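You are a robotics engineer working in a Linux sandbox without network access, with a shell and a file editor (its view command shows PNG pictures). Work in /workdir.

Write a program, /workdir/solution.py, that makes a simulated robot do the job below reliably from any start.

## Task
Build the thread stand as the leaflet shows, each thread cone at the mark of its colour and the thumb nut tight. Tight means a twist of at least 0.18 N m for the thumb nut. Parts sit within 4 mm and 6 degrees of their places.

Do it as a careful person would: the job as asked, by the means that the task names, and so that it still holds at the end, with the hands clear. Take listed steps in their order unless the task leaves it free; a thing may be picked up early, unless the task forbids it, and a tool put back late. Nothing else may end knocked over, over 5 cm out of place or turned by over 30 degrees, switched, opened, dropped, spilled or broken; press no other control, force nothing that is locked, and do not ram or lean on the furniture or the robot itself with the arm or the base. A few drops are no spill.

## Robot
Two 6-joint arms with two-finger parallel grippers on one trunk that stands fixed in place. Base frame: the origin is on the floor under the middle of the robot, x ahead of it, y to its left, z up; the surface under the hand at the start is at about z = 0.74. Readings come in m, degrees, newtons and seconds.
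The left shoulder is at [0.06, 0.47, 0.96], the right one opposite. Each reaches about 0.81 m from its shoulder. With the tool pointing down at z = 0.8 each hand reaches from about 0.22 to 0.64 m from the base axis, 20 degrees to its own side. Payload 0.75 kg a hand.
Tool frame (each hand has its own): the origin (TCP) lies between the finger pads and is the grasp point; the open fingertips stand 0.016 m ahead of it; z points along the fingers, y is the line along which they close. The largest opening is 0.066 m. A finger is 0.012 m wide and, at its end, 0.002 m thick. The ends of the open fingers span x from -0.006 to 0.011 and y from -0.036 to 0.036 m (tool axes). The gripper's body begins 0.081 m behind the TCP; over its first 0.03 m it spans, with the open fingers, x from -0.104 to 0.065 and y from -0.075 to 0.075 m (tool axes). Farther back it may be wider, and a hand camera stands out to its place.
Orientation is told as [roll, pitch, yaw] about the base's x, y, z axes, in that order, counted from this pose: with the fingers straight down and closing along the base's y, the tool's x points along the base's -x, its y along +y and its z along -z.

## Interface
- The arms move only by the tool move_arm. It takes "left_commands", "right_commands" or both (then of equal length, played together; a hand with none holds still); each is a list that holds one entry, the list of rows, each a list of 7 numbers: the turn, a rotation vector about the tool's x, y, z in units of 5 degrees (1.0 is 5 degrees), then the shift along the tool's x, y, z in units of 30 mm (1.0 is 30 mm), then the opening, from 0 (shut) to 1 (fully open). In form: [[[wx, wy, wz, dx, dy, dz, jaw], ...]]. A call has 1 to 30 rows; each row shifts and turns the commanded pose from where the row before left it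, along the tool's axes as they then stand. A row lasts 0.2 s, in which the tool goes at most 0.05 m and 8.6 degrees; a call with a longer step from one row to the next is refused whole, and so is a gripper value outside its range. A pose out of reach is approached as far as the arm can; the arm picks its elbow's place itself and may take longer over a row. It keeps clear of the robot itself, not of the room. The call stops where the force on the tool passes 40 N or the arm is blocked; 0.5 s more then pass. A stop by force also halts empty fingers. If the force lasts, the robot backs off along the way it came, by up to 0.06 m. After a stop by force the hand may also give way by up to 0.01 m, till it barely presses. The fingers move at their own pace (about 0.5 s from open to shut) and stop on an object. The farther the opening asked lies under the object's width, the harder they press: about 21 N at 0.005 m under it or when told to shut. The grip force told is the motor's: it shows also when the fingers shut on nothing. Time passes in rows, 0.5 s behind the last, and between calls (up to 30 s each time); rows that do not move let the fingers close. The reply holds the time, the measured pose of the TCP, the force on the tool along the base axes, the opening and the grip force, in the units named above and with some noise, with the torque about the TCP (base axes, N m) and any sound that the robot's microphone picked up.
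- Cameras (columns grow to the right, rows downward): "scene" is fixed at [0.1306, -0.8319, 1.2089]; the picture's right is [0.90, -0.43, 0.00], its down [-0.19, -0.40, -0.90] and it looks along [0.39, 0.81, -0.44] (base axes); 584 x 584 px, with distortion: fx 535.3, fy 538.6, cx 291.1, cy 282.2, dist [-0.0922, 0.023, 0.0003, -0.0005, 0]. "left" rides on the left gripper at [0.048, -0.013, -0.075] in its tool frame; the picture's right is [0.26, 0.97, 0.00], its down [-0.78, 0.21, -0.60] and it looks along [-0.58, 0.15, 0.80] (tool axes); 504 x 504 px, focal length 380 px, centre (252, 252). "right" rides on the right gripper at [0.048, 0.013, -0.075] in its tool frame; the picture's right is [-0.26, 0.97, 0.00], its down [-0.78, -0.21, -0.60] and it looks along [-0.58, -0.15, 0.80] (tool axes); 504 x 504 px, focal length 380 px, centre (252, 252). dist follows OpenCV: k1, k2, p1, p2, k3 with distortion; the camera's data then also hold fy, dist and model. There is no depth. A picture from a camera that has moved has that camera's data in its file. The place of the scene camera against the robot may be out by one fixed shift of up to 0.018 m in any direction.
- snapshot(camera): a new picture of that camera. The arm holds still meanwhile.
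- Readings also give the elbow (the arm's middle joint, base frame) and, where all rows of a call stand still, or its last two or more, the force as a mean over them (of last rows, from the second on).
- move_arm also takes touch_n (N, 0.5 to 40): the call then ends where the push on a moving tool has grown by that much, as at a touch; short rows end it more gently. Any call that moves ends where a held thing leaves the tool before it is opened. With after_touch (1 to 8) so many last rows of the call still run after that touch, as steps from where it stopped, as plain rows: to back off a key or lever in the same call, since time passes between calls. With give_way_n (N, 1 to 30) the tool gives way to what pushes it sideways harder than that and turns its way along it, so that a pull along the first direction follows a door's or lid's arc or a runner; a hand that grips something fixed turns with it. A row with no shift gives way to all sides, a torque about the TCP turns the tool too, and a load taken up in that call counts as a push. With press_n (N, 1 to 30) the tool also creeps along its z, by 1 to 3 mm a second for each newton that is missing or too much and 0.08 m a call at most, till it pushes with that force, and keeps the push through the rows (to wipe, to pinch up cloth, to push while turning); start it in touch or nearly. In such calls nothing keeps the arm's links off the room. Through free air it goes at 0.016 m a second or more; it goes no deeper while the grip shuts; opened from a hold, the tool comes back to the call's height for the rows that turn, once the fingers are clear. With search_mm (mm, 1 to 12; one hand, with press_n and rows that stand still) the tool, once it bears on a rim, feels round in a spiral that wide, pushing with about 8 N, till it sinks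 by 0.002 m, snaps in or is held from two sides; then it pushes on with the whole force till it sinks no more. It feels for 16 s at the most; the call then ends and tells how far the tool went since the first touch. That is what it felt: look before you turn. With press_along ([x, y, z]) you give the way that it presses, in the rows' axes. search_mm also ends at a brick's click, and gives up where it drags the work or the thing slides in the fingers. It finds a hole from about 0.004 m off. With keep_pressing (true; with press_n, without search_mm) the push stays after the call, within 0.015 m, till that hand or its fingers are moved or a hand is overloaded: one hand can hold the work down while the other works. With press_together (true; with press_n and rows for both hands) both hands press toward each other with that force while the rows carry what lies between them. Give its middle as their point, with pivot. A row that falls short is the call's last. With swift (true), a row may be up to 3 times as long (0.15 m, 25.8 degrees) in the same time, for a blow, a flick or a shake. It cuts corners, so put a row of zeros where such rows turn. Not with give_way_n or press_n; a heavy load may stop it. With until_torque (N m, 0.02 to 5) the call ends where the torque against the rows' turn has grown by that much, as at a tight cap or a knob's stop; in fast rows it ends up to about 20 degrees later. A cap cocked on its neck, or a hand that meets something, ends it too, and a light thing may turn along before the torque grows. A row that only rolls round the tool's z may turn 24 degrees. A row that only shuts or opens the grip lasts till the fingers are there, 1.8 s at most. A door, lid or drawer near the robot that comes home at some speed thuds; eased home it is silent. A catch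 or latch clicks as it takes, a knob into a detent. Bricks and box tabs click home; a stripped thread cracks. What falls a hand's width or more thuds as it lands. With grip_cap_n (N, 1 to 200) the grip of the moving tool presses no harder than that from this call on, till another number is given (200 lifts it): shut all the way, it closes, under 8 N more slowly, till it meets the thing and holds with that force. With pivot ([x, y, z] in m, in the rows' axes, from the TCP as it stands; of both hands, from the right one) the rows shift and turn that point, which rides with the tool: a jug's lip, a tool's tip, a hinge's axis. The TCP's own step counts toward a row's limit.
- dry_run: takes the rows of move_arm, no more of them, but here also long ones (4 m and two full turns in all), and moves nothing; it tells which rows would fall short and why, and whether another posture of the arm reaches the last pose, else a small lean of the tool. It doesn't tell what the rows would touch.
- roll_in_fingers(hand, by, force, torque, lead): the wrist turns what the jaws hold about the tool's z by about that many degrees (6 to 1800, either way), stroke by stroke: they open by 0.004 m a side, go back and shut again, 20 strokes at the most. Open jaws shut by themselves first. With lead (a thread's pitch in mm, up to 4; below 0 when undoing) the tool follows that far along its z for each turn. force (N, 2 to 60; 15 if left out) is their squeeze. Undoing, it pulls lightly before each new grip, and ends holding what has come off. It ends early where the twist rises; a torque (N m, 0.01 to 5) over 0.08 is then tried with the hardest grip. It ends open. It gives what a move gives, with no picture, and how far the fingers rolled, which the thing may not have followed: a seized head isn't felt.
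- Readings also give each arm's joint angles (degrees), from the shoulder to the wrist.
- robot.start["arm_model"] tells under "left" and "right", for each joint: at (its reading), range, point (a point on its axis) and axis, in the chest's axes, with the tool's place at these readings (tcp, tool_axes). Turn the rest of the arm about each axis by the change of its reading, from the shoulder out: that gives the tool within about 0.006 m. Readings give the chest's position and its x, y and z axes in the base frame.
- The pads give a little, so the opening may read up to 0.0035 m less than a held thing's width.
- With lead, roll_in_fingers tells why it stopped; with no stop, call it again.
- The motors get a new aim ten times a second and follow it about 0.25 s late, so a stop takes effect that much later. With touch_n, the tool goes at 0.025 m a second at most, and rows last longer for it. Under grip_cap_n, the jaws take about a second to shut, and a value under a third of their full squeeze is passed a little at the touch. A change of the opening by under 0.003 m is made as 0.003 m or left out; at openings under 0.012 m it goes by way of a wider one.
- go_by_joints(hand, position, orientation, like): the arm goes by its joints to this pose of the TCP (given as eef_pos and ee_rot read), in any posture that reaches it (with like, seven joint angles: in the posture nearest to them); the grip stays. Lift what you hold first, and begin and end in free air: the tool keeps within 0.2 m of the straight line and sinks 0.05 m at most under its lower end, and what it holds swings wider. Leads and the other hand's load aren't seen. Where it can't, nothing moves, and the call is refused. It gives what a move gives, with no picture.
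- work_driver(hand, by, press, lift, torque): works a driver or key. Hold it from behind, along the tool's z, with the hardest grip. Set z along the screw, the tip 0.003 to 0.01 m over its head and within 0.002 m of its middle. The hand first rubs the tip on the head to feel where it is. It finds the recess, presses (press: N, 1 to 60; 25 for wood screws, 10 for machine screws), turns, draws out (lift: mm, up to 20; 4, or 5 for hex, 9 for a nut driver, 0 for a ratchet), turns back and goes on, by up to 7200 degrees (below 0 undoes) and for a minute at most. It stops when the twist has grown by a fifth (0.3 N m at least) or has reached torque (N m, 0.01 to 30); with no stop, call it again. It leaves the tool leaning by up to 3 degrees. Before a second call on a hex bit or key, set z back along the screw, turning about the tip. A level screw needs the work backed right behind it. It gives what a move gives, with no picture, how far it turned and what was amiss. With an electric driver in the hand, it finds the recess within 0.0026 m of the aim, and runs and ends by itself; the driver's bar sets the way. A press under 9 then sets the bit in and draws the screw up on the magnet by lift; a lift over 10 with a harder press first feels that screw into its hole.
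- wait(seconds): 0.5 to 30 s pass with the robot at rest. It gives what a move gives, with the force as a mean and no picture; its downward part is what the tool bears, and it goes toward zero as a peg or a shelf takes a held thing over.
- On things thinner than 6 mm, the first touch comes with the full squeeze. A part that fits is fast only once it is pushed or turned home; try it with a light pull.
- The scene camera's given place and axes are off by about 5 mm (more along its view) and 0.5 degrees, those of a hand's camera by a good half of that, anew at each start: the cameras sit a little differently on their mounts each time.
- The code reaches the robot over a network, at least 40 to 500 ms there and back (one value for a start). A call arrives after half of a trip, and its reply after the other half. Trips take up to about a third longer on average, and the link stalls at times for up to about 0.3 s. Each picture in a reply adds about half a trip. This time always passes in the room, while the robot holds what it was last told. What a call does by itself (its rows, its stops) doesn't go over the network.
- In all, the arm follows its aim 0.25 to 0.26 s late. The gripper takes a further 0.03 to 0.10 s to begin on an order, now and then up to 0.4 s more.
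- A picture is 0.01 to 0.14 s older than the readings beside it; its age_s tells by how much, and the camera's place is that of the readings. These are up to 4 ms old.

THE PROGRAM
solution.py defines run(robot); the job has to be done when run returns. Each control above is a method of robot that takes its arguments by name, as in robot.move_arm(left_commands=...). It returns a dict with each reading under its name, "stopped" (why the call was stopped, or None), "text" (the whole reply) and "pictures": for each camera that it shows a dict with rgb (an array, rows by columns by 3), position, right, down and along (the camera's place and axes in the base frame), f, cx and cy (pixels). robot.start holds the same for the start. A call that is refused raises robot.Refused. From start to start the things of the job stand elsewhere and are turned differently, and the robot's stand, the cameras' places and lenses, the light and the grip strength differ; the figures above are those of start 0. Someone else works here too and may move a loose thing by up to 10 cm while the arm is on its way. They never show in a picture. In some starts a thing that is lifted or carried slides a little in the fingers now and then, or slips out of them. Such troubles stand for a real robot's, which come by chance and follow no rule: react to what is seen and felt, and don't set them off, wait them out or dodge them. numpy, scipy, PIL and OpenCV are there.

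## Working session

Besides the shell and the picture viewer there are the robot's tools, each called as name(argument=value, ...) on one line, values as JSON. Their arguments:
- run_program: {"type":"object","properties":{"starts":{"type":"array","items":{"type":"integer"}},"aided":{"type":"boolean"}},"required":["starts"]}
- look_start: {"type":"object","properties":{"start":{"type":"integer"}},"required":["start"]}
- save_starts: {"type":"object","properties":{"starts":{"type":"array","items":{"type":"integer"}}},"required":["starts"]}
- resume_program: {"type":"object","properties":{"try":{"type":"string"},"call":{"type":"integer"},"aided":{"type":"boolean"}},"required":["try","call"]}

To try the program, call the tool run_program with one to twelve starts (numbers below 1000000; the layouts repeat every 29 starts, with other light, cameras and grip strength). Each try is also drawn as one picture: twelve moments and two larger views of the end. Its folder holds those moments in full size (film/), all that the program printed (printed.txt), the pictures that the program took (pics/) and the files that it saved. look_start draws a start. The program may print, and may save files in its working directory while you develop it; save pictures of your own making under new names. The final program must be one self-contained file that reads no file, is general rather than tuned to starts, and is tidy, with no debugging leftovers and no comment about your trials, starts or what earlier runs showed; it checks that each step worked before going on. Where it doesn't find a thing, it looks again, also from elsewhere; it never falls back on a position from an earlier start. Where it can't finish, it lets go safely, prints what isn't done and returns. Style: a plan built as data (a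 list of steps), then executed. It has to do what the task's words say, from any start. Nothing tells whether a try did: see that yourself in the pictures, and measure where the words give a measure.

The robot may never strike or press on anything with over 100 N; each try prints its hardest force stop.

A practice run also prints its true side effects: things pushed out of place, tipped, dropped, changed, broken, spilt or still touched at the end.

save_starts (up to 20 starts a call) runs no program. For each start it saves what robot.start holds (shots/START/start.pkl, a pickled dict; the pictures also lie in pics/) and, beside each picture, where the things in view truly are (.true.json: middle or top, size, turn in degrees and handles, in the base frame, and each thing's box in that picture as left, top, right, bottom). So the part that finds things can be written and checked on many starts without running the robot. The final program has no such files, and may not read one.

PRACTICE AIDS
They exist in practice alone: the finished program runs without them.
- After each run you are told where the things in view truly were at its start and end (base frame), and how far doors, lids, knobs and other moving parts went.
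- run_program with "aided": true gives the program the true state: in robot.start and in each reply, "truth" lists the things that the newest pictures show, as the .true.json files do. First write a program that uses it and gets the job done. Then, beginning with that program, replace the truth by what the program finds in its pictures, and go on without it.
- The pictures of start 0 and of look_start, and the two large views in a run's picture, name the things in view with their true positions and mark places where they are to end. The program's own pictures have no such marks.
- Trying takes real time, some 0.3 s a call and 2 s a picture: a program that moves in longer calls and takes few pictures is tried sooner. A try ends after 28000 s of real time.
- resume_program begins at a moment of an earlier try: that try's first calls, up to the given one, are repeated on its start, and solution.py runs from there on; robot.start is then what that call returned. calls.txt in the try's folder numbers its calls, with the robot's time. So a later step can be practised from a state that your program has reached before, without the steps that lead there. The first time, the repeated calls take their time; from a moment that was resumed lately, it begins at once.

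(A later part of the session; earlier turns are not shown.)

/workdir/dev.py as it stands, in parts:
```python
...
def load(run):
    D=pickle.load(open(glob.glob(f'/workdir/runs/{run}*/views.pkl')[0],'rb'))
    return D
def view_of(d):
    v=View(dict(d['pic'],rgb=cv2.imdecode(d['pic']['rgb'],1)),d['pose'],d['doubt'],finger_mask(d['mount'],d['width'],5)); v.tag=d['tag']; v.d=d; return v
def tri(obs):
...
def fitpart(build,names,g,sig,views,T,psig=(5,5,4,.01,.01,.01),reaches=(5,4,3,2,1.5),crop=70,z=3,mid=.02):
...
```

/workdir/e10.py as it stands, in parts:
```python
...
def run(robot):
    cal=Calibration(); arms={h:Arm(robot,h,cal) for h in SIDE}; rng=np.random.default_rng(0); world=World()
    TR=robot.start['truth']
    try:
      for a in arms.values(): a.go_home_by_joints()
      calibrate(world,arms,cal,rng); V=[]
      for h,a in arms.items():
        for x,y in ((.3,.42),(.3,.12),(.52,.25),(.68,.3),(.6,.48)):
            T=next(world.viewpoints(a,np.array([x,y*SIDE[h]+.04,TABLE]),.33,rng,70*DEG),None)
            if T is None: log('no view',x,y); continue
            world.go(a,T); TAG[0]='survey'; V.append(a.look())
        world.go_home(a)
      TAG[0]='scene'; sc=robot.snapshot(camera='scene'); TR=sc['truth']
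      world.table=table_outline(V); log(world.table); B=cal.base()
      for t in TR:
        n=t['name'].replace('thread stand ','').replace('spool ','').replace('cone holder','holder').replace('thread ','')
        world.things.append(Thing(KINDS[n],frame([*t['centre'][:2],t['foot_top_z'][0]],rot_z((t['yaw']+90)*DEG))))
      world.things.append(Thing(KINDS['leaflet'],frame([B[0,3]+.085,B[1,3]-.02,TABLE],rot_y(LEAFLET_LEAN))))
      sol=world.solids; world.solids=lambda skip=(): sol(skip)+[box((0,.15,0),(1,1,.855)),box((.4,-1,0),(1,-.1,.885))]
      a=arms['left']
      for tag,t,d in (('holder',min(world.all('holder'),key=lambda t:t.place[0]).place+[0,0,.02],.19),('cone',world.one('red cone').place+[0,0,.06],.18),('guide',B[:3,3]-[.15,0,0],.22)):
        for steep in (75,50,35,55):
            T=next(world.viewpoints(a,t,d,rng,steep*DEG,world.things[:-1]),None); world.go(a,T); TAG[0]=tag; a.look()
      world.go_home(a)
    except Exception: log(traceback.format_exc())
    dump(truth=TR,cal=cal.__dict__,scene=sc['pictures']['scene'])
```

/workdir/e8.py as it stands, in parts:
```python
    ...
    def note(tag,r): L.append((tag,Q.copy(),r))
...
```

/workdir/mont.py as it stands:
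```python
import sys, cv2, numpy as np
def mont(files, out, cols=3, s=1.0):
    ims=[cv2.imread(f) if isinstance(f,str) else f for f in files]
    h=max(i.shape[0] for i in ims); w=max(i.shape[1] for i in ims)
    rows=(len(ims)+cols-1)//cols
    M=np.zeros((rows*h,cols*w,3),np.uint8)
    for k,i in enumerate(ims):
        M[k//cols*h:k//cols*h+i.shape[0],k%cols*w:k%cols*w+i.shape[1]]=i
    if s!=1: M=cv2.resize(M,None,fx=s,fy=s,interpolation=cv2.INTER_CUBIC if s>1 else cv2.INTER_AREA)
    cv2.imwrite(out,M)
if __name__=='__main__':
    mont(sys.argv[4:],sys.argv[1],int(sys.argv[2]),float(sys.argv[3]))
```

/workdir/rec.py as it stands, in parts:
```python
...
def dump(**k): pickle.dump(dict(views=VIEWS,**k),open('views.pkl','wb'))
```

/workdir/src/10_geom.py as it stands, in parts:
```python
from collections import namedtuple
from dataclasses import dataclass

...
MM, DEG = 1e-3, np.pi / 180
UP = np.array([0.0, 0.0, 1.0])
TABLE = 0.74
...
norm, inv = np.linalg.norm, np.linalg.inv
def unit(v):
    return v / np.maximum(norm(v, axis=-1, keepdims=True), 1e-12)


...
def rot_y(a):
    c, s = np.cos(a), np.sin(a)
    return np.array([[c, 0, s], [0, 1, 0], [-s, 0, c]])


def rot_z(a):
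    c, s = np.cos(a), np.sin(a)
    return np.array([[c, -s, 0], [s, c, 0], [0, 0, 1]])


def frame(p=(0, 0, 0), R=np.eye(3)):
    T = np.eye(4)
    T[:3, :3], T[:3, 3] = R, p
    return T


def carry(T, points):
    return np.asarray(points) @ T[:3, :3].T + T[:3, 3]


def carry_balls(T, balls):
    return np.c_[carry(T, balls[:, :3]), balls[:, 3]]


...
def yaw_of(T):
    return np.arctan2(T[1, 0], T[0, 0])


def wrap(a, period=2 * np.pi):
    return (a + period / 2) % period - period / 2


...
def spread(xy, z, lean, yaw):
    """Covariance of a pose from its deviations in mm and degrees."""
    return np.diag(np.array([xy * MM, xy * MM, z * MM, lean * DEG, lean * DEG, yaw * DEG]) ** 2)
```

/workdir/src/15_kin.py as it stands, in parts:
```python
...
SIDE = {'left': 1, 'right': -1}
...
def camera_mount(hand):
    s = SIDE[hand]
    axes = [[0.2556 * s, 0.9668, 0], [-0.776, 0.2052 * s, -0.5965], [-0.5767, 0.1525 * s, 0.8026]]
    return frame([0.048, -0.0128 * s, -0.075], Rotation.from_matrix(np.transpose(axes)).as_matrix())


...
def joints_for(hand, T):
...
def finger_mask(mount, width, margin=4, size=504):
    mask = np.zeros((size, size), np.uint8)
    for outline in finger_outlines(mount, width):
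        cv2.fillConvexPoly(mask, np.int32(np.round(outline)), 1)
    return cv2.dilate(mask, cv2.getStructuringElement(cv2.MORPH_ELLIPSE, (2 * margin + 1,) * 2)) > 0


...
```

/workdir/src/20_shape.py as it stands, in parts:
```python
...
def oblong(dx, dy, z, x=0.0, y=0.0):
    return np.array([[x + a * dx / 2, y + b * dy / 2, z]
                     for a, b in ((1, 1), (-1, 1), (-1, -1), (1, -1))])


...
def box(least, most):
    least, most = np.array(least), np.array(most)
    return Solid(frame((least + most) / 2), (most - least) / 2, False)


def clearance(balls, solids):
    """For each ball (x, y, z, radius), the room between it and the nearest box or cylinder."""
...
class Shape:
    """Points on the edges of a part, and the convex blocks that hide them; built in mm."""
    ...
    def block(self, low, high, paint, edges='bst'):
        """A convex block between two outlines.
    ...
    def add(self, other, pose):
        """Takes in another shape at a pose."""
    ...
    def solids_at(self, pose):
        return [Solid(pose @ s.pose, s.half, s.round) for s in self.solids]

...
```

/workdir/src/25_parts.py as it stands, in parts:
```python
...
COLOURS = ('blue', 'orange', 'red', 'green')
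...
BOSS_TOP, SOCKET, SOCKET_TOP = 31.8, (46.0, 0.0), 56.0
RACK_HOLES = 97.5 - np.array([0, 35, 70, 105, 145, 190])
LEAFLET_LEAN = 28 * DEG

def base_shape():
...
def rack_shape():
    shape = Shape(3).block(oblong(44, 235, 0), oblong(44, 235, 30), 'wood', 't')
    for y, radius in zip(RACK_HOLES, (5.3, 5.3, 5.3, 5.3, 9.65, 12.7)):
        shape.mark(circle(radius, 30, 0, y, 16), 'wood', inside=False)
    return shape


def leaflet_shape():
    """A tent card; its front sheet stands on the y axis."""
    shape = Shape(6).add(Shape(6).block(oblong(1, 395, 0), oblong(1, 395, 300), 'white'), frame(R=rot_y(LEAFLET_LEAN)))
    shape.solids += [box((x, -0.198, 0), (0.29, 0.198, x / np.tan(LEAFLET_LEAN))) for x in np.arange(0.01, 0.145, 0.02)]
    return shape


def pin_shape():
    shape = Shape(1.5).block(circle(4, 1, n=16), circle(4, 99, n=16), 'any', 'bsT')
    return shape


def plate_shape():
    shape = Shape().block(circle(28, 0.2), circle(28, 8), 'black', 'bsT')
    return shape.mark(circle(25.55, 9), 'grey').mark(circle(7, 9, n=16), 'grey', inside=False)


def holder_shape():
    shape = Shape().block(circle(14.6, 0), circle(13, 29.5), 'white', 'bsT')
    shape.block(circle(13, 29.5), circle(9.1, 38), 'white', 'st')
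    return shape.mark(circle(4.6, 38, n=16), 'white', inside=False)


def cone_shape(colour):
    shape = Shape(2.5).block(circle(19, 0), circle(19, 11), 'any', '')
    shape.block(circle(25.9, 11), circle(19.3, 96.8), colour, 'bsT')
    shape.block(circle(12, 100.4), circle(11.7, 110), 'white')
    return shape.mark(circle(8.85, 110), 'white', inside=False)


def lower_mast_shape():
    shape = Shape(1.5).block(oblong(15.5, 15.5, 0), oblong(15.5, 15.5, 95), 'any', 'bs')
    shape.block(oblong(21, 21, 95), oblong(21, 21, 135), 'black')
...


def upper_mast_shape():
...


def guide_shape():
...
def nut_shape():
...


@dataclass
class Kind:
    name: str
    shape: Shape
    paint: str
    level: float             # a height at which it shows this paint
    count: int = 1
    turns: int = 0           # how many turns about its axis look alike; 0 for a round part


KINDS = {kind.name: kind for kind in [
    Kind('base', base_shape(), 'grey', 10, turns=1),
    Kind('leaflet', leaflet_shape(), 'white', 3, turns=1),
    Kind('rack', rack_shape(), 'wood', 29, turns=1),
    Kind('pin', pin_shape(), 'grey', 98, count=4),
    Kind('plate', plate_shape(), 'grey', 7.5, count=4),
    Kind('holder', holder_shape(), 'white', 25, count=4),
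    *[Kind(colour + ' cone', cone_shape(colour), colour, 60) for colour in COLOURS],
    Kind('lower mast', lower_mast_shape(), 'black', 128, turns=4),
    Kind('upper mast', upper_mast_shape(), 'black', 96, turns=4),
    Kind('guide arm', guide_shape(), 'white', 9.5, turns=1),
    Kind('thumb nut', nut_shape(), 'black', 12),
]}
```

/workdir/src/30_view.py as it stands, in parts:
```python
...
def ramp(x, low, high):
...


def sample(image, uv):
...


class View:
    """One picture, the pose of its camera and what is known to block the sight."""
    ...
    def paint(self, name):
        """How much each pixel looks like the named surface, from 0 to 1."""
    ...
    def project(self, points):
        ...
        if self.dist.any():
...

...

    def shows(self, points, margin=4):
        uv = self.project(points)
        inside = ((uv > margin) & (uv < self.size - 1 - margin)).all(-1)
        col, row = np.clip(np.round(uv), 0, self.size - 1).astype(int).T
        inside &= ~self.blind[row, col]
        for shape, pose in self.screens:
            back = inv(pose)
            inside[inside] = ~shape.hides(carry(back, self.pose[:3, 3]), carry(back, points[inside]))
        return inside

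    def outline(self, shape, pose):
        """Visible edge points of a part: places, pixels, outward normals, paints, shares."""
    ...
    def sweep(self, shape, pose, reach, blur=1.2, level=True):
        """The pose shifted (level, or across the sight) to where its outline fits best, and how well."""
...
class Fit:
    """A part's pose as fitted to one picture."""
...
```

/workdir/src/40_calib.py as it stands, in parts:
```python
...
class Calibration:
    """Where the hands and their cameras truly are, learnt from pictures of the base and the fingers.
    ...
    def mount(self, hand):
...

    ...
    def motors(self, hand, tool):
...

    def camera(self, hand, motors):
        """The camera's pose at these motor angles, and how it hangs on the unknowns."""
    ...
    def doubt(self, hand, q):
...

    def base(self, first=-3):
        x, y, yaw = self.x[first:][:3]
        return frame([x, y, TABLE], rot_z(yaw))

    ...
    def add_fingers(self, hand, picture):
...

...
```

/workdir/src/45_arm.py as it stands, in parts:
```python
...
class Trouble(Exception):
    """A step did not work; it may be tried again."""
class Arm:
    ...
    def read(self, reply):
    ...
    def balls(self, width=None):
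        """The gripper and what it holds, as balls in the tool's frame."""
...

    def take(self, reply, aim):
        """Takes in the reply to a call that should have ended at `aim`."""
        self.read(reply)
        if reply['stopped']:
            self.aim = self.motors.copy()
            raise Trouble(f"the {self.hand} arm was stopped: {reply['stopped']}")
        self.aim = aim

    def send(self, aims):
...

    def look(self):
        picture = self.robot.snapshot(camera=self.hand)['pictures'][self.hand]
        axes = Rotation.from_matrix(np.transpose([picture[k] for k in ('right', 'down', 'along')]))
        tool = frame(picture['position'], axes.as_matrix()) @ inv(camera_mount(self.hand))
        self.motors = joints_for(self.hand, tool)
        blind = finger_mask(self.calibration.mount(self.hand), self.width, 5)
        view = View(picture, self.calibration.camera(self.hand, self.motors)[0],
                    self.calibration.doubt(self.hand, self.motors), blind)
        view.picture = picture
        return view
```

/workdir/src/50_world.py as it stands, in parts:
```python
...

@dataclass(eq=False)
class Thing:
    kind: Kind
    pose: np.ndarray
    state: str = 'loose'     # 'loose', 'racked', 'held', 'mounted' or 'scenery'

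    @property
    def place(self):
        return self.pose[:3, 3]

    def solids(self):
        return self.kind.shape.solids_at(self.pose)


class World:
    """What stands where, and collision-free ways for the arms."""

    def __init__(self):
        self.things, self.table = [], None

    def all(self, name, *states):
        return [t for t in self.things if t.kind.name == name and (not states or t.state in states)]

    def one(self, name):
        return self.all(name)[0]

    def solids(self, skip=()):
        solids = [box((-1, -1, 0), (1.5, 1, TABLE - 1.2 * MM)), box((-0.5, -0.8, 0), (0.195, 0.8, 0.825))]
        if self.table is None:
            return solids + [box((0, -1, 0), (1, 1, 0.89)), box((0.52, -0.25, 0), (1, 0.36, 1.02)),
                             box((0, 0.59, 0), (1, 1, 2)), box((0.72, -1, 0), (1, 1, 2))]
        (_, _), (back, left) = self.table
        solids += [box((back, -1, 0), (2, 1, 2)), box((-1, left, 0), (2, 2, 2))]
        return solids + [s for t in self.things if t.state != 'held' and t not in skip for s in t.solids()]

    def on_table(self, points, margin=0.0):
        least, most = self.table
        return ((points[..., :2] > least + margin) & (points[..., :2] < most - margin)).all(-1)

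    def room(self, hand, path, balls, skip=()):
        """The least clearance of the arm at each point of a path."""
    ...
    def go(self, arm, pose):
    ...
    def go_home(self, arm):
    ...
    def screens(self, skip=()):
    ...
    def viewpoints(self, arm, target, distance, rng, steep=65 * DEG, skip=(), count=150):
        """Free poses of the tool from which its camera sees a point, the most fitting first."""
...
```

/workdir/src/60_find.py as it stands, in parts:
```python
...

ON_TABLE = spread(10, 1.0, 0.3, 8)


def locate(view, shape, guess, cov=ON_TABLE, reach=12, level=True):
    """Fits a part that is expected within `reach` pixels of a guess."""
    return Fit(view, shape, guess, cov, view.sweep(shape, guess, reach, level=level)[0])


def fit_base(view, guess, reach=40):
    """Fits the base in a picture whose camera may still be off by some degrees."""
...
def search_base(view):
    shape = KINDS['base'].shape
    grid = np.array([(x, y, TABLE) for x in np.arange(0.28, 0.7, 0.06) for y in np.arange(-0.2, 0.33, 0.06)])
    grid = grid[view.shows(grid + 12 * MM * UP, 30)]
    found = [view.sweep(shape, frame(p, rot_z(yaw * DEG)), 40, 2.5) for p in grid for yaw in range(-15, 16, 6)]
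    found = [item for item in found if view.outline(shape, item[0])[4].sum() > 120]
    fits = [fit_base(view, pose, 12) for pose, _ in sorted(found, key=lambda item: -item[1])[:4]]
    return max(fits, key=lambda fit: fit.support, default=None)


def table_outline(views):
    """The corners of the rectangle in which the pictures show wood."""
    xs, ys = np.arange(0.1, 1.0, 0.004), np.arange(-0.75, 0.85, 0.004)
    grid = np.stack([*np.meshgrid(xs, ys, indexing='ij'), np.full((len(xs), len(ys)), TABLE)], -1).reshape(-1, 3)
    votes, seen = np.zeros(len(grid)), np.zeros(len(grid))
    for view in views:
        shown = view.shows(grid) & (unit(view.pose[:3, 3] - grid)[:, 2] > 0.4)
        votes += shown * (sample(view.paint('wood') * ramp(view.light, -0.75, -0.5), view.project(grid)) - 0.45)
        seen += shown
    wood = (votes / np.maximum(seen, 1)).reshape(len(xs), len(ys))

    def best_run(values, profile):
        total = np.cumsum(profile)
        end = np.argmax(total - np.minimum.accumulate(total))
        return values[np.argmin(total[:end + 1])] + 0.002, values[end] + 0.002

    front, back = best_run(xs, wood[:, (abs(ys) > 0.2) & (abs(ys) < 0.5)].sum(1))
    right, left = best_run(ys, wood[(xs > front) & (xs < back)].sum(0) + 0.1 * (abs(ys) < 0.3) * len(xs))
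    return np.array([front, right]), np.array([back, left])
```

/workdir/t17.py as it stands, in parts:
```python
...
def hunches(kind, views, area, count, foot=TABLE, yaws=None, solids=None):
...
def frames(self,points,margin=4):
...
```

View /workdir/v/a.png

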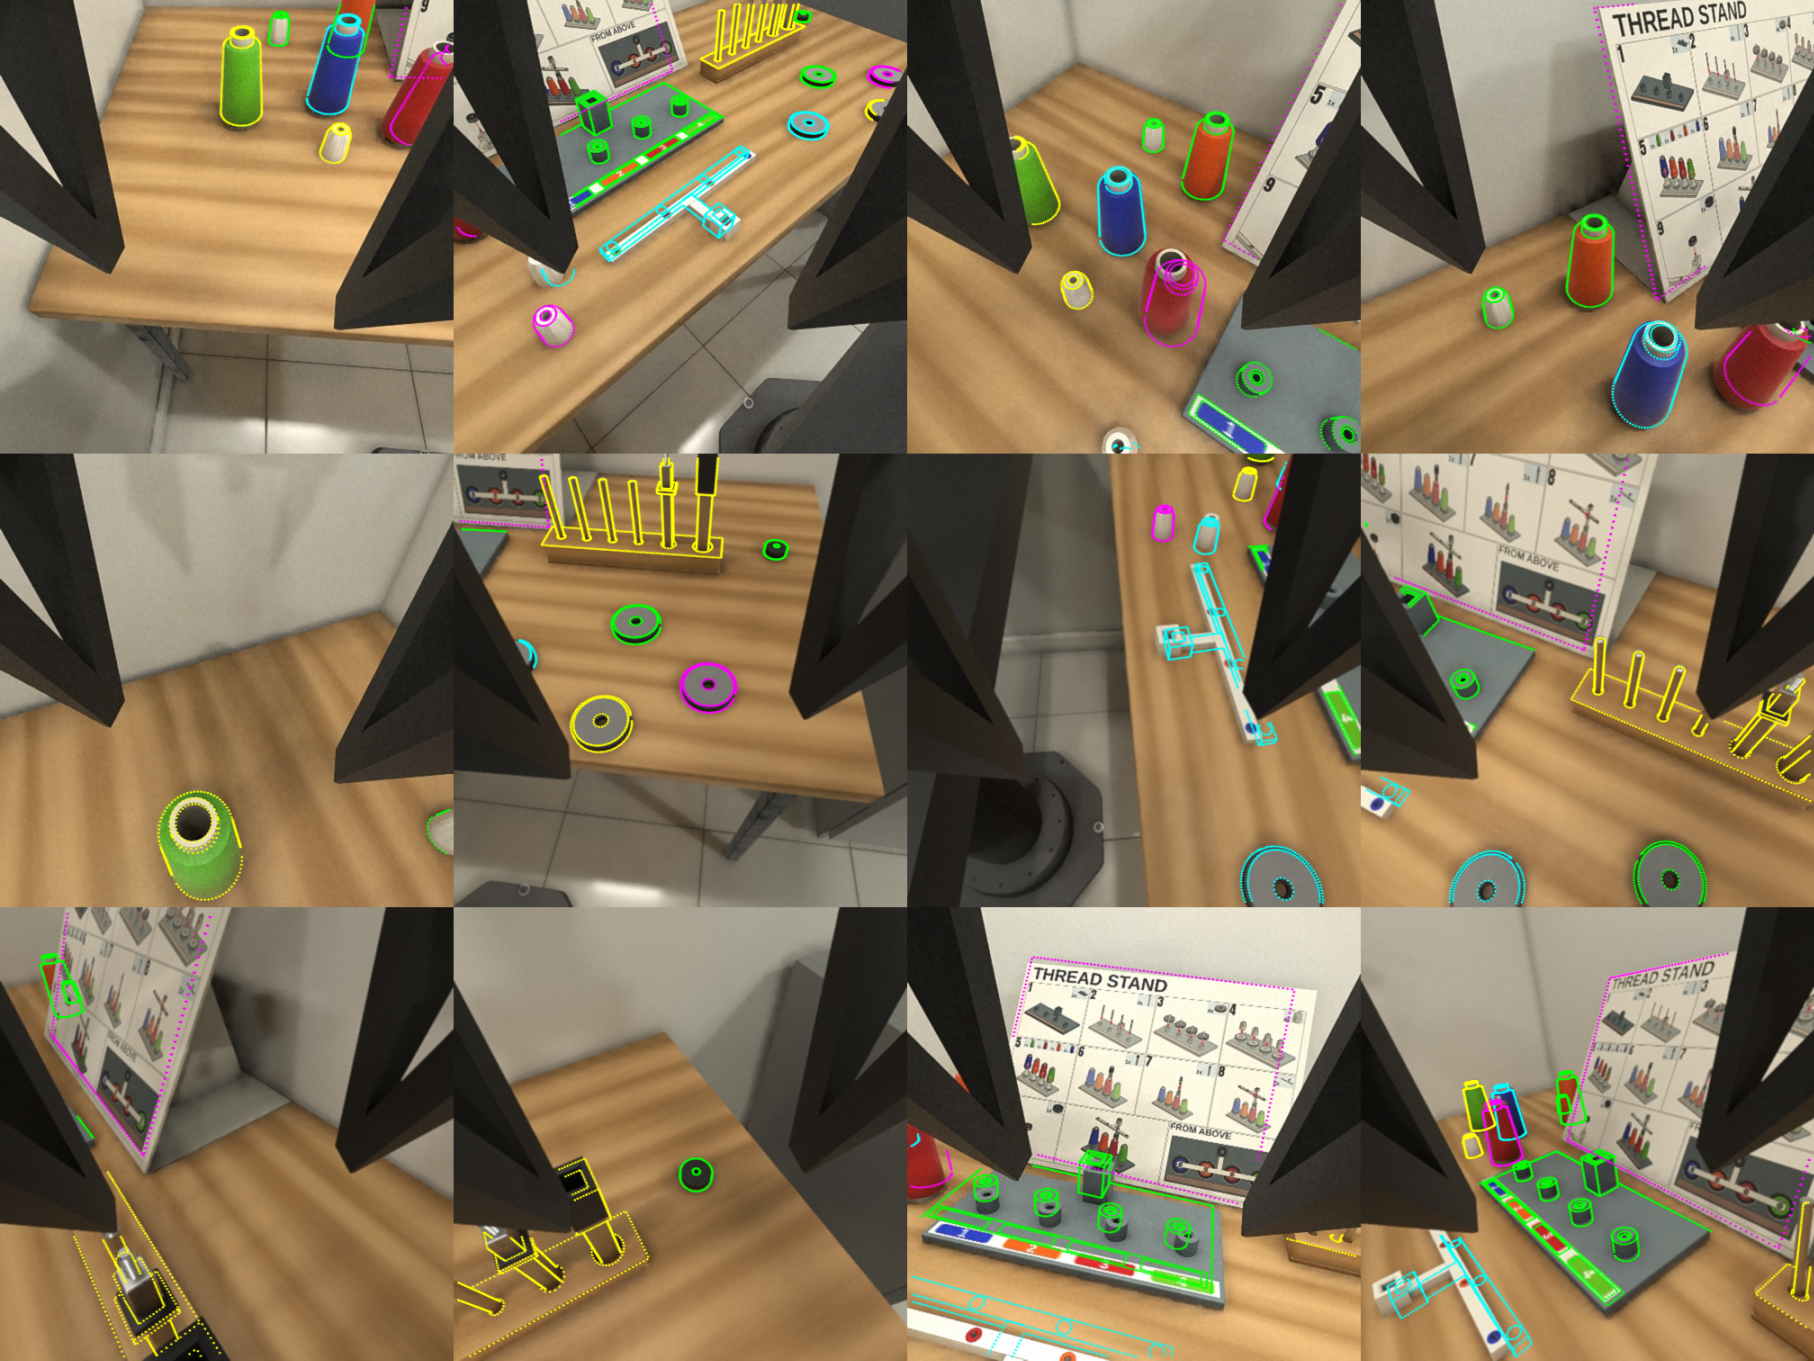

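```bash
cd /workdir; cat >> dev.py <<'E'
def load_views(run):
    D=load(run); cal=Calibration(); cal.__dict__.update(D['cal'])
    for d in D['views']: d['pose']=cal.camera(d['hand'],d['motors'])[0]; d['doubt']=cal.doubt(d['hand'],d['motors']); d['mount']=cal.mount(d['hand'])
    return D,cal,[view_of(d) for d in D['views']]
E
cat > t18.py <<'E'
from t17 import *
def leaf(g):
    w,h,lean,x=g
    return Shape(6).add(Shape(6).block(oblong(.2,w,0),oblong(.2,w,h),'white'),frame(R=rot_y(lean*DEG)))
ims=[]
for s in (0,13,20,27):
    D,cal,A=load_views('013_start%d'%s); V=[v for v in A if v.tag in('cal','survey')]; area=table_outline([v for v in V if v.tag=='survey'])
    for v in A: v.screens=[(KINDS['base'].shape,cal.base())]
    SC=[]; import t17; t17.SC=SC
    H=hunches(KINDS['leaflet'],V,(area[0]+[.2,.3],area[1]-[.1,.3]),2,yaws=np.arange(-16,17)*DEG,solids=[box((0,-.21,-1),(.012,.21,1))]); print([(T[:2,3],yaw_of(T)/DEG) for T in H],cal.base()[:2,3],area)
    I=fitpart(leaf,'w,h,lean,x',[420,300,28,0],[6,8,1,1],A,H[0],(6,10,.3,.01,.01,2),(10,8,6,4,3,2),crop=250,z=1); ims+=[I[1],I[8]]
mont(ims,'v/a.png',4,.9)
E
python t18.py
```

```text
[(array([0.545, 0.025]), np.float64(0.0)), (array([0.545, 0.046]), np.float64(0.0))] [0.407 0.036] (array([ 0.198, -0.56 ]), array([0.742, 0.64 ]))
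support 0.79 w=420.38(0.22) h=300.27(0.22) lean=30.07(0.05) x=0.00(1.00) x=-2.88(0.15) y=2.72(0.12) z=4.69(0.16) lx=-0.00(0.01) ly=0.00(0.01) yaw=-0.18(0.03)
[(array([0.65 , 0.048]), np.float64(0.0)), (array([0.65 , 0.069]), np.float64(0.0))] [0.549 0.061] (array([ 0.294, -0.552]), array([0.846, 0.648]))
support 0.88 w=420.45(0.18) h=300.38(0.18) lean=30.01(0.05) x=0.00(1.00) x=-3.24(0.16) y=0.52(0.11) z=5.06(0.14) lx=-0.01(0.01) ly=0.00(0.01) yaw=0.23(0.02)
[(array([0.7  , 0.092]), np.float64(-1.0)), (array([0.7  , 0.071]), np.float64(-1.0))] [0.582 0.086] (array([ 0.338, -0.508]), array([0.894, 0.688]))
support 0.85 w=420.55(0.19) h=300.46(0.19) lean=30.08(0.06) x=0.00(1.00) x=-2.31(0.19) y=-0.73(0.11) z=4.95(0.14) lx=-0.02(0.01) ly=0.00(0.01) yaw=0.55(0.03)
[(array([0.608, 0.034]), np.float64(-1.0)), (array([0.608, 0.055]), np.float64(-1.0))] [0.495 0.043] (array([ 0.246, -0.56 ]), array([0.794, 0.64 ]))
support 0.81 w=420.46(0.20) h=300.25(0.20) lean=29.96(0.06) x=0.00(1.00) x=-2.56(0.17) y=-1.55(0.13) z=5.28(0.14) lx=-0.02(0.01) ly=0.00(0.01) yaw=-0.22(0.03)
```

View /workdir/v/a.png

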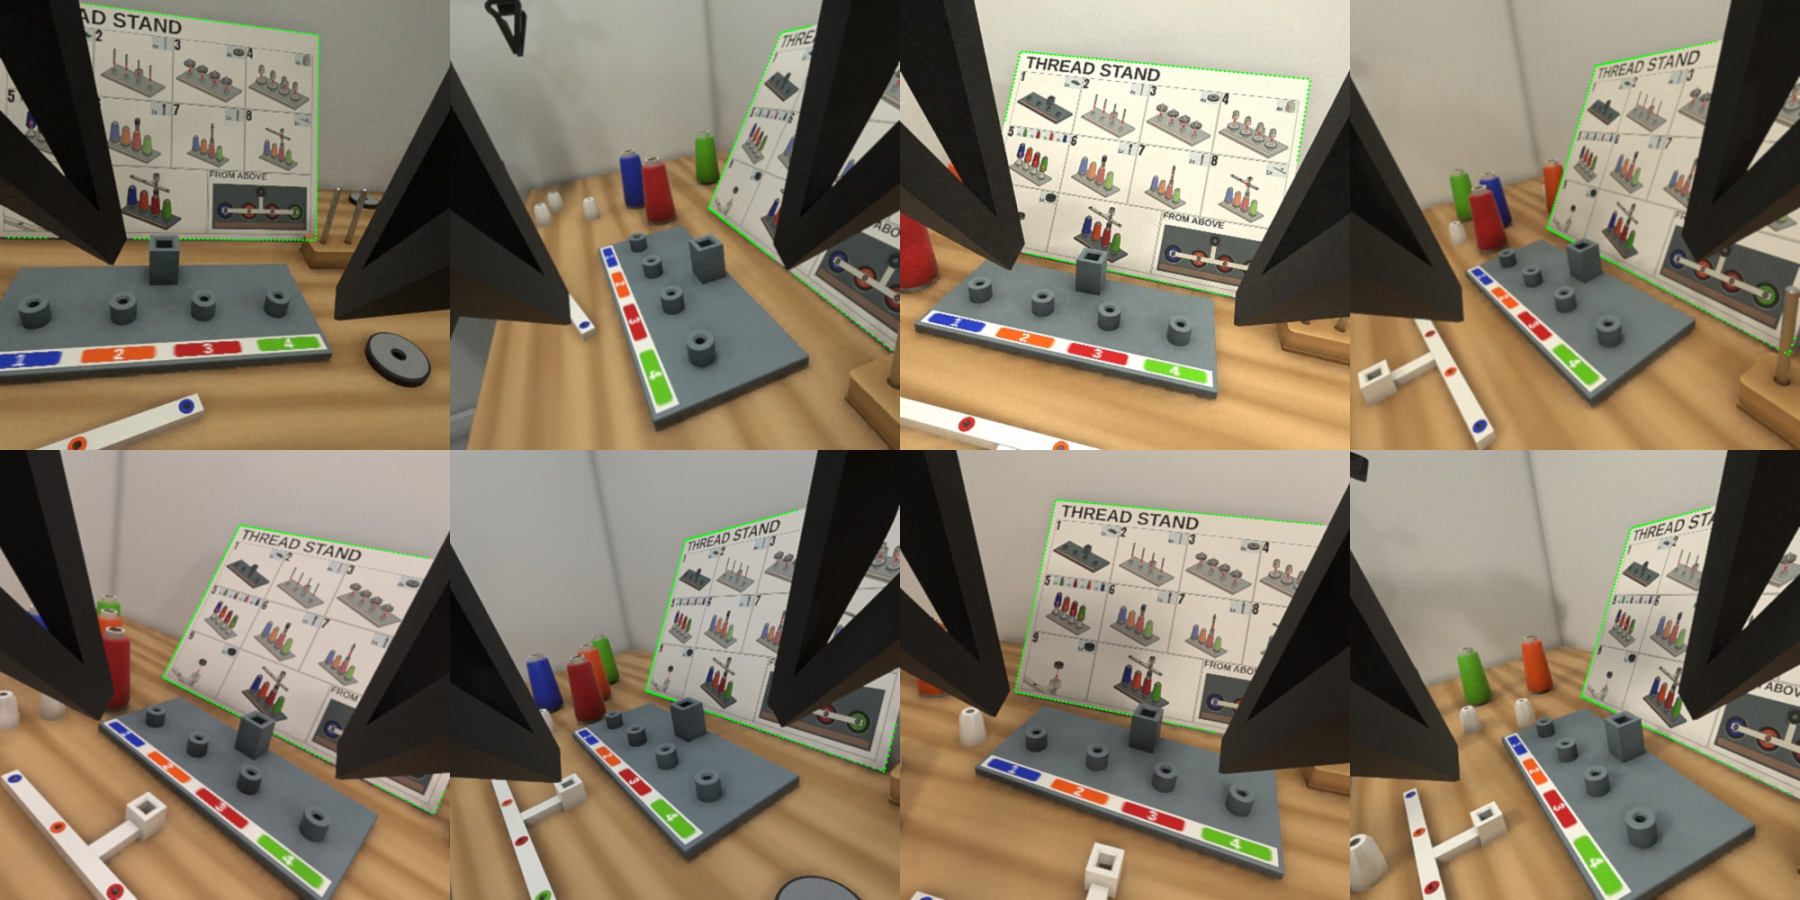

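```bash
cd /workdir
python - <<'E'
s=open('src/25_parts.py').read()
a=s.index("def leaflet_shape"); b=s.index("def pin_shape")
s=s[:a]+'''def leaflet_shape():
    """A leaning board on the y axis, and the prop behind it."""
    board = Shape(6).block(oblong(0.4, 420.4, 0), oblong(0.4, 420.4, 300.3), 'white')
    shape = Shape().add(board, frame(5 * MM * UP, rot_y(LEAFLET_LEAN)))
    shape.solids += [box((x, -0.21, 0), (0.19, 0.21, x / np.tan(LEAFLET_LEAN))) for x in np.arange(0.005, 0.16, 0.029)]
    return shape


'''+s[b:]
s=s.replace("LEAFLET_LEAN = 28 * DEG","RACK_FLOOR, LEAFLET_LEAN = 6.0, 30 * DEG")
s=s.replace("RACK_HOLES = 97.5 - np.array([0, 35, 70, 105, 145, 190])","RACK_HOLES = [('pin', 97.5, 5.3), ('pin', 62.5, 5.3), ('pin', 27.5, 5.3), ('pin', -7.5, 5.3),\n              ('upper mast', -47.5, 9.65), ('lower mast', -92.5, 12.7)]")
s=s.replace("for y, radius in zip(RACK_HOLES, (5.3, 5.3, 5.3, 5.3, 9.65, 12.7)):","for _, y, radius in RACK_HOLES:")
a=s.index("@dataclass\nclass Kind")
s=s[:a]+'''@dataclass
class Kind:
    name: str
    shape: Shape
    paint: str
    level: float             # a height at which it shows this paint
    turns: int = 0           # how many turns about its axis look alike; 0 for a round part
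    count: int = 1
    grip: float = 0.0        # the height at which it is gripped
    width: float = 0.0       # its width there
    stands: bool = True      # whether it may be put down on the table

    @property
    def top(self):
        return self.shape.data[:, 2].max()


KINDS = {kind.name: kind for kind in [
    Kind('base', base_shape(), 'grey', 10, turns=1),
    Kind('leaflet', leaflet_shape(), 'white', 3, turns=1),
    Kind('rack', rack_shape(), 'wood', 29, turns=1),
    Kind('pin', pin_shape(), 'grey', 98, count=4, grip=83, width=8, stands=False),
    *[Kind(colour + ' cone', cone_shape(colour), colour, 60, grip=82, width=41) for colour in COLOURS],
    Kind('guide arm', guide_shape(), 'white', 9.5, turns=1, grip=11, width=24),
    Kind('plate', plate_shape(), 'grey', 7.5, count=4, grip=4, width=56),
    Kind('holder', holder_shape(), 'white', 25, count=4, grip=17, width=27),
    Kind('lower mast', lower_mast_shape(), 'black', 128, turns=4, grip=116, width=21, stands=False),
    Kind('upper mast', upper_mast_shape(), 'black', 96, turns=4, grip=109, width=11.5, stands=False),
    Kind('thumb nut', nut_shape(), 'black', 12, grip=10, width=30),
]}
'''
open('src/25_parts.py','w').write(s)

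s=open('src/30_view.py').read()
a=s.index("    def shows(self"); b=s.index("        for shape, pose in self.screens:")
s=s[:a]+'''    def frames(self, points):
        """Whether points lie in the picture, and clear of the fingers."""
        uv = self.project(points)
        col, row = np.clip(np.round(uv), 0, self.size - 1).astype(int).T
        return ((uv > 4) & (uv < self.size - 5)).all(-1) & ~self.blind[row, col]

    def shows(self, points):
        inside = self.frames(points)
'''+s[b:]
open('src/30_view.py','w').write(s)

s=open('src/10_geom.py').read()
s=s.replace('''def wrap(a''','''def levelled(T, z=TABLE):
    return frame([*T[:2, 3], z], rot_z(yaw_of(T)))


def cells(xs, ys, z):
    return np.stack(np.broadcast_arrays(xs[:, None], ys, z), -1).reshape(-1, 3)


def wrap(a''')
open('src/10_geom.py','w').write(s)

s=open('src/45_arm.py').read()
a=s.index("    def look(self):")
s=s[:a]+'''    def look(self):
        picture = self.robot.snapshot(camera=self.hand)['pictures'][self.hand]
        axes = Rotation.from_matrix(np.transpose([picture[k] for k in ('right', 'down', 'along')]))
        tool = frame(picture['position'], axes.as_matrix()) @ inv(camera_mount(self.hand))
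        self.motors = joints_for(self.hand, tool)
        view = View(picture, None, None, finger_mask(self.calibration.mount(self.hand), self.width, 5))
        view.picture, view.hand, view.motors = picture, self.hand, self.motors
        return self.calibration.place(view)
'''
s=s.replace('''    def take(self, reply, aim):
        """Takes in the reply to a call that should have ended at `aim`."""
        self.read(reply)
        if reply['stopped']:
            self.aim = self.motors.copy()
            raise Trouble(f"the {self.hand} arm was stopped: {reply['stopped']}")
        self.aim = aim
''','''    def note(self, reply, aim):
        """Takes in the reply to a call that should have ended at `aim`."""
        self.read(reply)
        self.aim = self.motors.copy() if reply['stopped'] else aim

    def take(self, reply, aim):
        self.note(reply, aim)
        if reply['stopped']:
            raise Trouble(f"the {self.hand} arm was stopped: {reply['stopped']}")
''')
open('src/45_arm.py','w').write(s)
s=open('src/40_calib.py').read()
s=s.replace('''    def base(self, first=-3):''','''    def place(self, view):
        """Gives a hand's picture the camera pose that is best known by now."""
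        view.pose, view.doubt = self.camera(view.hand, view.motors)[0], self.doubt(view.hand, view.motors)
        return view

    def base(self, first=-3):''')
open('src/40_calib.py','w').write(s)

s=open('src/50_world.py').read()
a=s.index("@dataclass(eq=False)"); b=s.index("    def on_table(")
s=s[:a]+'''@dataclass(eq=False)
class Thing:
    kind: Kind
    pose: np.ndarray
    host: object = None      # the rack or the base, if it sits in one
    held: bool = False

    @property
    def place(self):
        return self.pose[:3, 3]

    @property
    def middle(self):
        return carry(self.pose, UP * self.kind.top / 2)

    @property
    def upright(self):
        return self.pose[2, 2] > 0.97


class World:
    """What stands where, and collision-free ways for the arms."""

    def __init__(self):
        self.things, self.table, self.known = [], None, False

    def all(self, name):
        return [thing for thing in self.things if thing.kind.name == name]

    def one(self, name):
        return self.all(name)[0]

    def group(self, thing):
        """A thing and all that sits in it."""
        return [other for other in self.things if thing in (other, other.host)]

    def shape_of(self, thing):
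        shape = Shape()
        for member in self.group(thing):
            shape.add(member.kind.shape, inv(thing.pose) @ member.pose)
        return shape

    def shift(self, thing, pose):
        move = pose @ inv(thing.pose)
        for member in self.group(thing):
            member.pose = move @ member.pose

    def solids_of(self, things):
        return [solid for thing in things if not thing.held for solid in thing.kind.shape.solids_at(thing.pose)]

    def solids(self, skip=()):
        """All that an arm could hit. Until the parts are known, the room that they may take counts too."""
        solids = [box((-1, -1, 0), (1.5, 1, TABLE - 5 * MM)), box((-0.5, -0.8, 0), (0.195, 0.8, 0.825))]
        if not self.known:
            solids += [box((0, -1, 0), (1, 1, 0.89))]
        if not self.all('leaflet'):
            solids += [box((0.52, -0.25, 0), (1, 0.36, 1.02))]
        back, left = (0.72, 0.59) if self.table is None else self.table[1]
        solids += [box((back, -1, 0), (2, 1, 2)), box((-1, left, 0), (2, 2, 2))]
        return solids + self.solids_of(thing for thing in self.things if thing not in skip)

'''+s[b:]
open('src/50_world.py','w').write(s)

s=open('src/60_find.py').read()
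s=s.replace("ON_TABLE = spread(10, 1.0, 0.3, 8)","ON_TABLE = spread(10, 1.0, 0.3, 8)\nFOUND = 0.55             # share of a part's edges that has to show where they are expected\nPITCH = 3 * MM")
s=s.replace('''def locate(view, shape, guess, cov=ON_TABLE, reach=12, level=True):
    """Fits a part that is expected within `reach` pixels of a guess."""
    return Fit(view, shape, guess, cov, view.sweep(shape, guess, reach, level=level)[0])
''','''def locate(view, shape, guess, off=12 * MM, cov=ON_TABLE):
    """Fits a part that is expected within `off` of a guess."""
    reach = int(np.clip(off * view.focal[0] / norm(view.pose[:3, 3] - guess[:3, 3]), 6, 60))
    return Fit(view, shape, guess, cov, view.sweep(shape, guess, reach)[0])


def confirm(views, shape, guess, off=12 * MM, cov=ON_TABLE):
    """Fits a part in the pictures that show most of it; gives their mean support and its pose."""
    sizes = [view.outline(shape, guess)[4].sum() for view in views]
    fits = [locate(views[i], shape, guess, off, cov) for i in np.argsort(sizes)[::-1][:3]
            if sizes[i] > max(14, 0.45 * max(sizes))]
    if not fits:
        return 0.0, guess
    best = max(fits, key=lambda fit: fit.count * fit.support)
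    supports = [Fit(fit.view, shape, best.pose, spread(2, 1, 0.3, 1)).support for fit in fits]
    return float(np.mean(sorted(supports)[-2:])), best.pose


def hunches(views, kind, area, count, foot=TABLE, yaws=None, solids=None):
    """Poses at which a map of the table, as drawn from the pictures, shows a part's colour and cross-section."""
    span = int(norm(kind.shape.data[:, :2], axis=1).max() / PITCH) + 5
    xs, ys = (np.arange(a - 5 * PITCH, b + 5 * PITCH, PITCH) for a, b in zip(*area))
    grid = cells(xs, ys, foot + kind.level * MM)
    total, seen = np.zeros((2, len(grid)))
    for view in views:
        framed = view.frames(grid)
        sight = view.pose[:3, 3] - grid[framed]
        weight = ramp(unit(sight)[:, 2], 0.35, 0.7) / (sight ** 2).sum(1)
        total[framed] += weight * sample(view.paint(kind.paint), view.project(grid[framed]))
        seen[framed] += weight
    painted = ((total + 0.1) / (seen + 0.5)).reshape(len(xs), -1).astype(np.float32)
    if yaws is None:
        yaws = np.arange(0, 2 * np.pi / kind.turns, min(2 / span, 0.4)) if kind.turns else [0]
    offsets, scores = np.arange(-span, span + 1) * PITCH, []
    for yaw in yaws:
        spots = cells(offsets, offsets, kind.level * MM) @ rot_z(yaw)
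        away = clearance(np.c_[spots, np.zeros(len(spots))], solids or kind.shape.solids).reshape(len(offsets), -1)
        inside, ring = away <= 0, (away > 4 * MM) & (away < 12 * MM)
        scores.append(cv2.filter2D(painted, -1, np.float32(inside / inside.sum() - ring / ring.sum())))
    best, score, found = np.argmax(scores, 0), np.max(scores, 0), []
    score[:5] = score[-5:] = score[:, :5] = score[:, -5:] = 0
    while len(found) < count and score.max() > 0.12:
        i, j = np.unravel_index(score.argmax(), score.shape)
        found.append(frame([xs[i], ys[j], foot], rot_z(yaws[best[i, j]])))
        score[np.hypot(*np.ogrid[-i:len(xs) - i, -j:len(ys) - j]) < 7] = 0
    return found
''')
s=s.replace("grid = np.stack([*np.meshgrid(xs, ys, indexing='ij'), np.full((len(xs), len(ys)), TABLE)], -1).reshape(-1, 3)","grid = cells(xs, ys, TABLE)")
s=s.replace("grid = np.array([(x, y, TABLE) for x in np.arange(0.28, 0.7, 0.06) for y in np.arange(-0.2, 0.33, 0.06)])\n    grid = grid[view.shows(grid + 12 * MM * UP, 30)]","grid = cells(np.arange(0.28, 0.7, 0.06), np.arange(-0.2, 0.33, 0.06), TABLE)\n    grid = grid[view.frames(grid + 12 * MM * UP)]")
s=s.replace("shown = view.shows(grid) &","shown = view.frames(grid) &")
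open('src/60_find.py','w').write(s)
E
cat > src/65_watch.py <<'E'


class Watch:
    """Finds the things with the hand cameras, and keeps the world up to date."""

    SURVEY = [(0.3, 0.44), (0.3, 0.14), (0.52, 0.25), (0.68, 0.3), (0.6, 0.46)]

    def __init__(self, world, arms, calibration):
        self.world, self.arms, self.calibration = world, arms, calibration
        self.rng, self.views = np.random.default_rng(0), []

    def look_at(self, arm, target, distance, steep=68 * DEG, skip=()):
        """A picture of a point, or None if the arm has no sight of it."""
        pose = next(self.world.viewpoints(arm, target, distance, self.rng, steep, skip), None)
        if pose is None:
            return None
        self.use(arm)
        self.world.go(arm, pose)
        return arm.look()

    def use(self, arm):
        """Makes room for an arm."""
        for other in self.arms.values():
            if other is not arm:
                self.world.go_home(other)

    def nearer(self, point):
        return self.arms['left' if point[1] > 0 else 'right']

    def calibrate(self, arm, pictures):
        """Pictures the base from the poses that tell most about the arm's errors."""
        calibration, world, hand, good = self.calibration, self.world, arm.hand, 0
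        self.use(arm)
        for _ in range(pictures + 8):
            if calibration.sightings:
                base = world.one('base').pose
                poses = [pose for y in (-0.06, 0, 0.06) for pose in islice(world.viewpoints(
                    arm, carry(base, [-0.02, y, 0.02]), 0.26, self.rng, self.rng.uniform(35, 85) * DEG,
                    world.all('base')), 15)]
            else:
                middle = np.array([0.47, 0.07, TABLE]) + self.rng.uniform(-0.03, 0.03, 3)
                poses = list(islice(world.viewpoints(arm, middle, 0.28, self.rng), 1))
            if not poses:
                continue
            world.go(arm, max(poses, key=lambda pose: np.linalg.slogdet(
                calibration.doubt(hand, joints_for(hand, pose)) + 4 * calibration.SCATTER)[1]))
            view = arm.look()
            calibration.add_fingers(hand, view.picture)
            calibration.place(view).screens = world.screens(world.all('base'))
            fit = fit_base(view, base, 55) if calibration.sightings else None
            if fit is None or fit.support < 0.75:
                fit = search_base(view)
            if fit and fit.support > 0.75:
                calibration.add(hand, view.motors, fit)
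                if not world.all('base'):
                    world.things.append(Thing(KINDS['base'], fit.pose))
                world.shift(world.one('base'), calibration.base())
                self.views.append(view)
                good += 1
            if good == pictures:
                return
        raise Trouble(f'the {hand} camera does not find the base')

    def survey(self):
        """Finds the table's edges and everything on it."""
        world, fresh = self.world, []
        for hand, arm in self.arms.items():
            fresh += [self.look_at(arm, np.array([x, y * SIDE[hand] + 0.04, TABLE]), 0.33) for x, y in self.SURVEY]
        fresh = [view for view in fresh if view]
        views = [self.calibration.place(view) for view in self.views] + fresh
        world.table = table_outline(fresh)
        for _ in range(10):
            for kind in KINDS.values():
                while kind.stands and len(world.all(kind.name)) < kind.count and self.enter(views, kind):
                    pass
            missing = [kind.name for kind in KINDS.values() if len(world.all(kind.name)) < kind.count]
            if not missing:
                world.known, self.views = True, []
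                return
            views += [self.look_where_unseen(views, world.table) for _ in range(2)]
            views = [view for view in views if view]
        raise Trouble('not found: ' + ', '.join(missing))

    def look_where_unseen(self, views, area):
        """One more picture, of the free part of an area that the pictures so far show least."""
        grid = cells(*(np.arange(a + 0.03, b - 0.02, 0.02) for a, b in zip(*area)), TABLE + 15 * MM)
        grid = grid[self.world.on_table(grid, 0.02)]
        grid = grid[clearance(np.c_[grid, np.zeros(len(grid))], self.world.solids_of(self.world.things)) > 0.01]
        seen = np.zeros(len(grid))
        for view in views:
            view.screens = self.world.screens()
            sight = view.pose[:3, 3] - grid
            seen += view.shows(grid) * ramp(unit(sight)[:, 2], 0.4, 0.7) * ramp(norm(sight, axis=1), 0.6, 0.4)
        near = np.exp(-(norm(grid[:, None] - grid, axis=2) / 0.08) ** 2)
        target = grid[np.argmax(near @ 0.3 ** seen * self.rng.uniform(0.7, 1, len(grid)))]
        return self.look_at(self.nearer(target), target, 0.28, self.rng.uniform(55, 85) * DEG)

    def enter(self, views, kind):
        """Adds one more thing of a kind to the world, if the pictures show one."""
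        world = self.world
        things = [Thing(kind, np.eye(4))]
        if kind.name == 'rack':
            things += [Thing(KINDS[name], frame(np.array([0, y, RACK_FLOOR]) * MM), things[0])
                       for name, y, _ in RACK_HOLES]
        world.things += things
        if not self.spot(views, things[0], world.table):
            del world.things[-len(things):]
        return things[0] in world.things

    def guesses(self, views, thing, area):
        kind, group = thing.kind, self.world.group(thing)
        if kind.name == 'leaflet':
            return hunches(views, kind, (area[0] + [0.2, 0.3], area[1] - [0.1, 0.3]), 4,
                           yaws=np.arange(-16, 17) * DEG, solids=[box((0, -0.21, -1), (0.012, 0.21, 1))])
        if kind.name == 'rack':
            mast = max(group, key=lambda member: member.kind.top)
            seat = inv(mast.pose) @ thing.pose
            return [frame(pose[:3, 3], rot_z(yaw_of(thing.pose) + yaw * DEG)) @ seat for yaw in (0, -6, 6, -12, 12)
                    for pose in hunches(views, mast.kind, area, 4, TABLE + RACK_FLOOR * MM, [0])]
        return hunches(views, kind, area, 5 + 3 * kind.count)

    def spot(self, views, thing, area):
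        """Moves a thing to where the pictures show one like it, apart from all other things."""
        world, group = self.world, self.world.group(thing)
        shape, best = world.shape_of(thing), (FOUND, None)
        others = world.solids_of(other for other in world.things if other not in group)
        for view in views:
            view.screens = world.screens(group)
        for guess in self.guesses(views, thing, area):
            if clearance(carry_balls(guess, shape.balls(0)), others).min() > -8 * MM:
                support, pose = confirm(views, shape, guess)
                if support > best[0] and clearance(carry_balls(pose, shape.balls(0)), others).min() > -3 * MM:
                    best = support, pose
            if best[0] > 0.8:
                break
        if best[1] is not None:
            world.shift(thing, best[1])
        return best[1] is not None

    def fit(self, view, thing, off=8 * MM):
        """Fits a thing that stands on the table, with all that sits in it, near its last place."""
        world = self.world
        view.screens = world.screens(world.group(thing))
        guess = levelled(thing.pose) if thing.upright else thing.pose
        fit = locate(view, world.shape_of(thing), guess, off)
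        if fit.support > FOUND and fit.count > 14:
            world.shift(thing, fit.pose)
            return True
        return False

    def search(self, thing):
        """Looks for a thing that is not at its last place: first around it, then farther off."""
        world, last = self.world, thing.place.copy()
        skip, world.known = world.group(thing), False
        try:
            for span, pictures in ((0.13, 4), (0.3, 6), (1.0, 12)):
                area = np.maximum(last[:2] - span, world.table[0]), np.minimum(last[:2] + span, world.table[1])
                views = [self.look_at(self.nearer(last), last, 0.28, skip=skip)]
                for _ in range(pictures):
                    views = [view for view in views if view]
                    if views and self.spot(views, thing, area):
                        return
                    views.append(self.look_where_unseen(views, area))
        finally:
            world.known = True
        raise Trouble(f'the {thing.kind.name} is not to be found')
E
sed -i 's/^from dataclasses import dataclass/from dataclasses import dataclass\nfrom itertools import islice/' src/10_geom.py
python - <<'E'
s=open('/workdir/dev.py').read()
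s=s.replace("v.tag=d['tag']; v.d=d; return v","v.tag=d['tag']; v.d=d; v.hand=d['hand']; v.motors=d['motors']; return v")
open('/workdir/dev.py','w').write(s)
E
cat > t19.py <<'E'
from dev import *
for s in (0,13,20,27):
    D,cal,A=load_views('013_start%d'%s); V=[v for v in A if v.tag in('cal','survey')]
    w=World(); w.table=table_outline([v for v in V if v.tag=='survey']); w.things.append(Thing(KINDS['base'],cal.base())); W=Watch(w,{},cal); t0=time.time()
    for kind in KINDS.values():
        while kind.stands and len(w.all(kind.name)) < kind.count and W.enter(V, kind): pass
    err=[]
    for t in D['truth']:
        n=t['name'].replace('thread stand ','').replace('spool ','').replace('cone holder','holder').replace('thread ','')
        err.append(min([norm(x.place[:2]-t['centre'][:2]) for x in w.all(n)],default=1)*1000)
    print(s,round(time.time()-t0),[k.name for k in KINDS.values() if len(w.all(k.name))<k.count],np.round(err),[(t.place,round(yaw_of(t.pose)/DEG)) for t in w.things if t.kind.name in('guide arm','thumb nut','leaflet')])
    pickle.dump((w.table,[(t.kind.name,t.pose,t.host and t.host.kind.name) for t in w.things]),open('w%d.pkl'%s,'wb'))
E
python t19.py
```

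```text
0 26 [] [  3.   4. 378. 110.   7.   4. 384.   7.   4. 360.   6.   5.   7.  69.   9.   5.] [(array([0.542, 0.028, 0.739]), 0), (array([0.217, 0.111, 0.74 ]), -164), (array([ 0.435, -0.4  ,  0.74 ]), 0)]
13 20 [] [  3.   3. 120.  66.   5.   2. 132. 171.   4.   2. 142. 409.   5.   2.   2.   3.] [(array([0.647, 0.048, 0.74 ]), 0), (array([0.346, 0.054, 0.74 ]), -177), (array([ 0.628, -0.472,  0.74 ]), 0)]
20 23 [] [  3.   4. 239.   3.   4.   4. 130.  70.   3.   5. 119.  49.   3.   5.   2.  65.] [(array([0.698, 0.091, 0.74 ]), 0), (array([0.468, 0.096, 0.74 ]), -3), (array([ 0.515, -0.373,  0.74 ]), 0)]
27 29 ['rack', 'pin', 'lower mast', 'upper mast'] [   4. 1000.  209.    4. 1000.  219.  248.    7. 1000.  349.  475.    3. 1000.  219.    7.    5.] [(array([0.605, 0.032, 0.74 ]), -1), (array([0.376, 0.042, 0.74 ]), -1), (array([ 0.417, -0.327,  0.74 ]), 0)]
```

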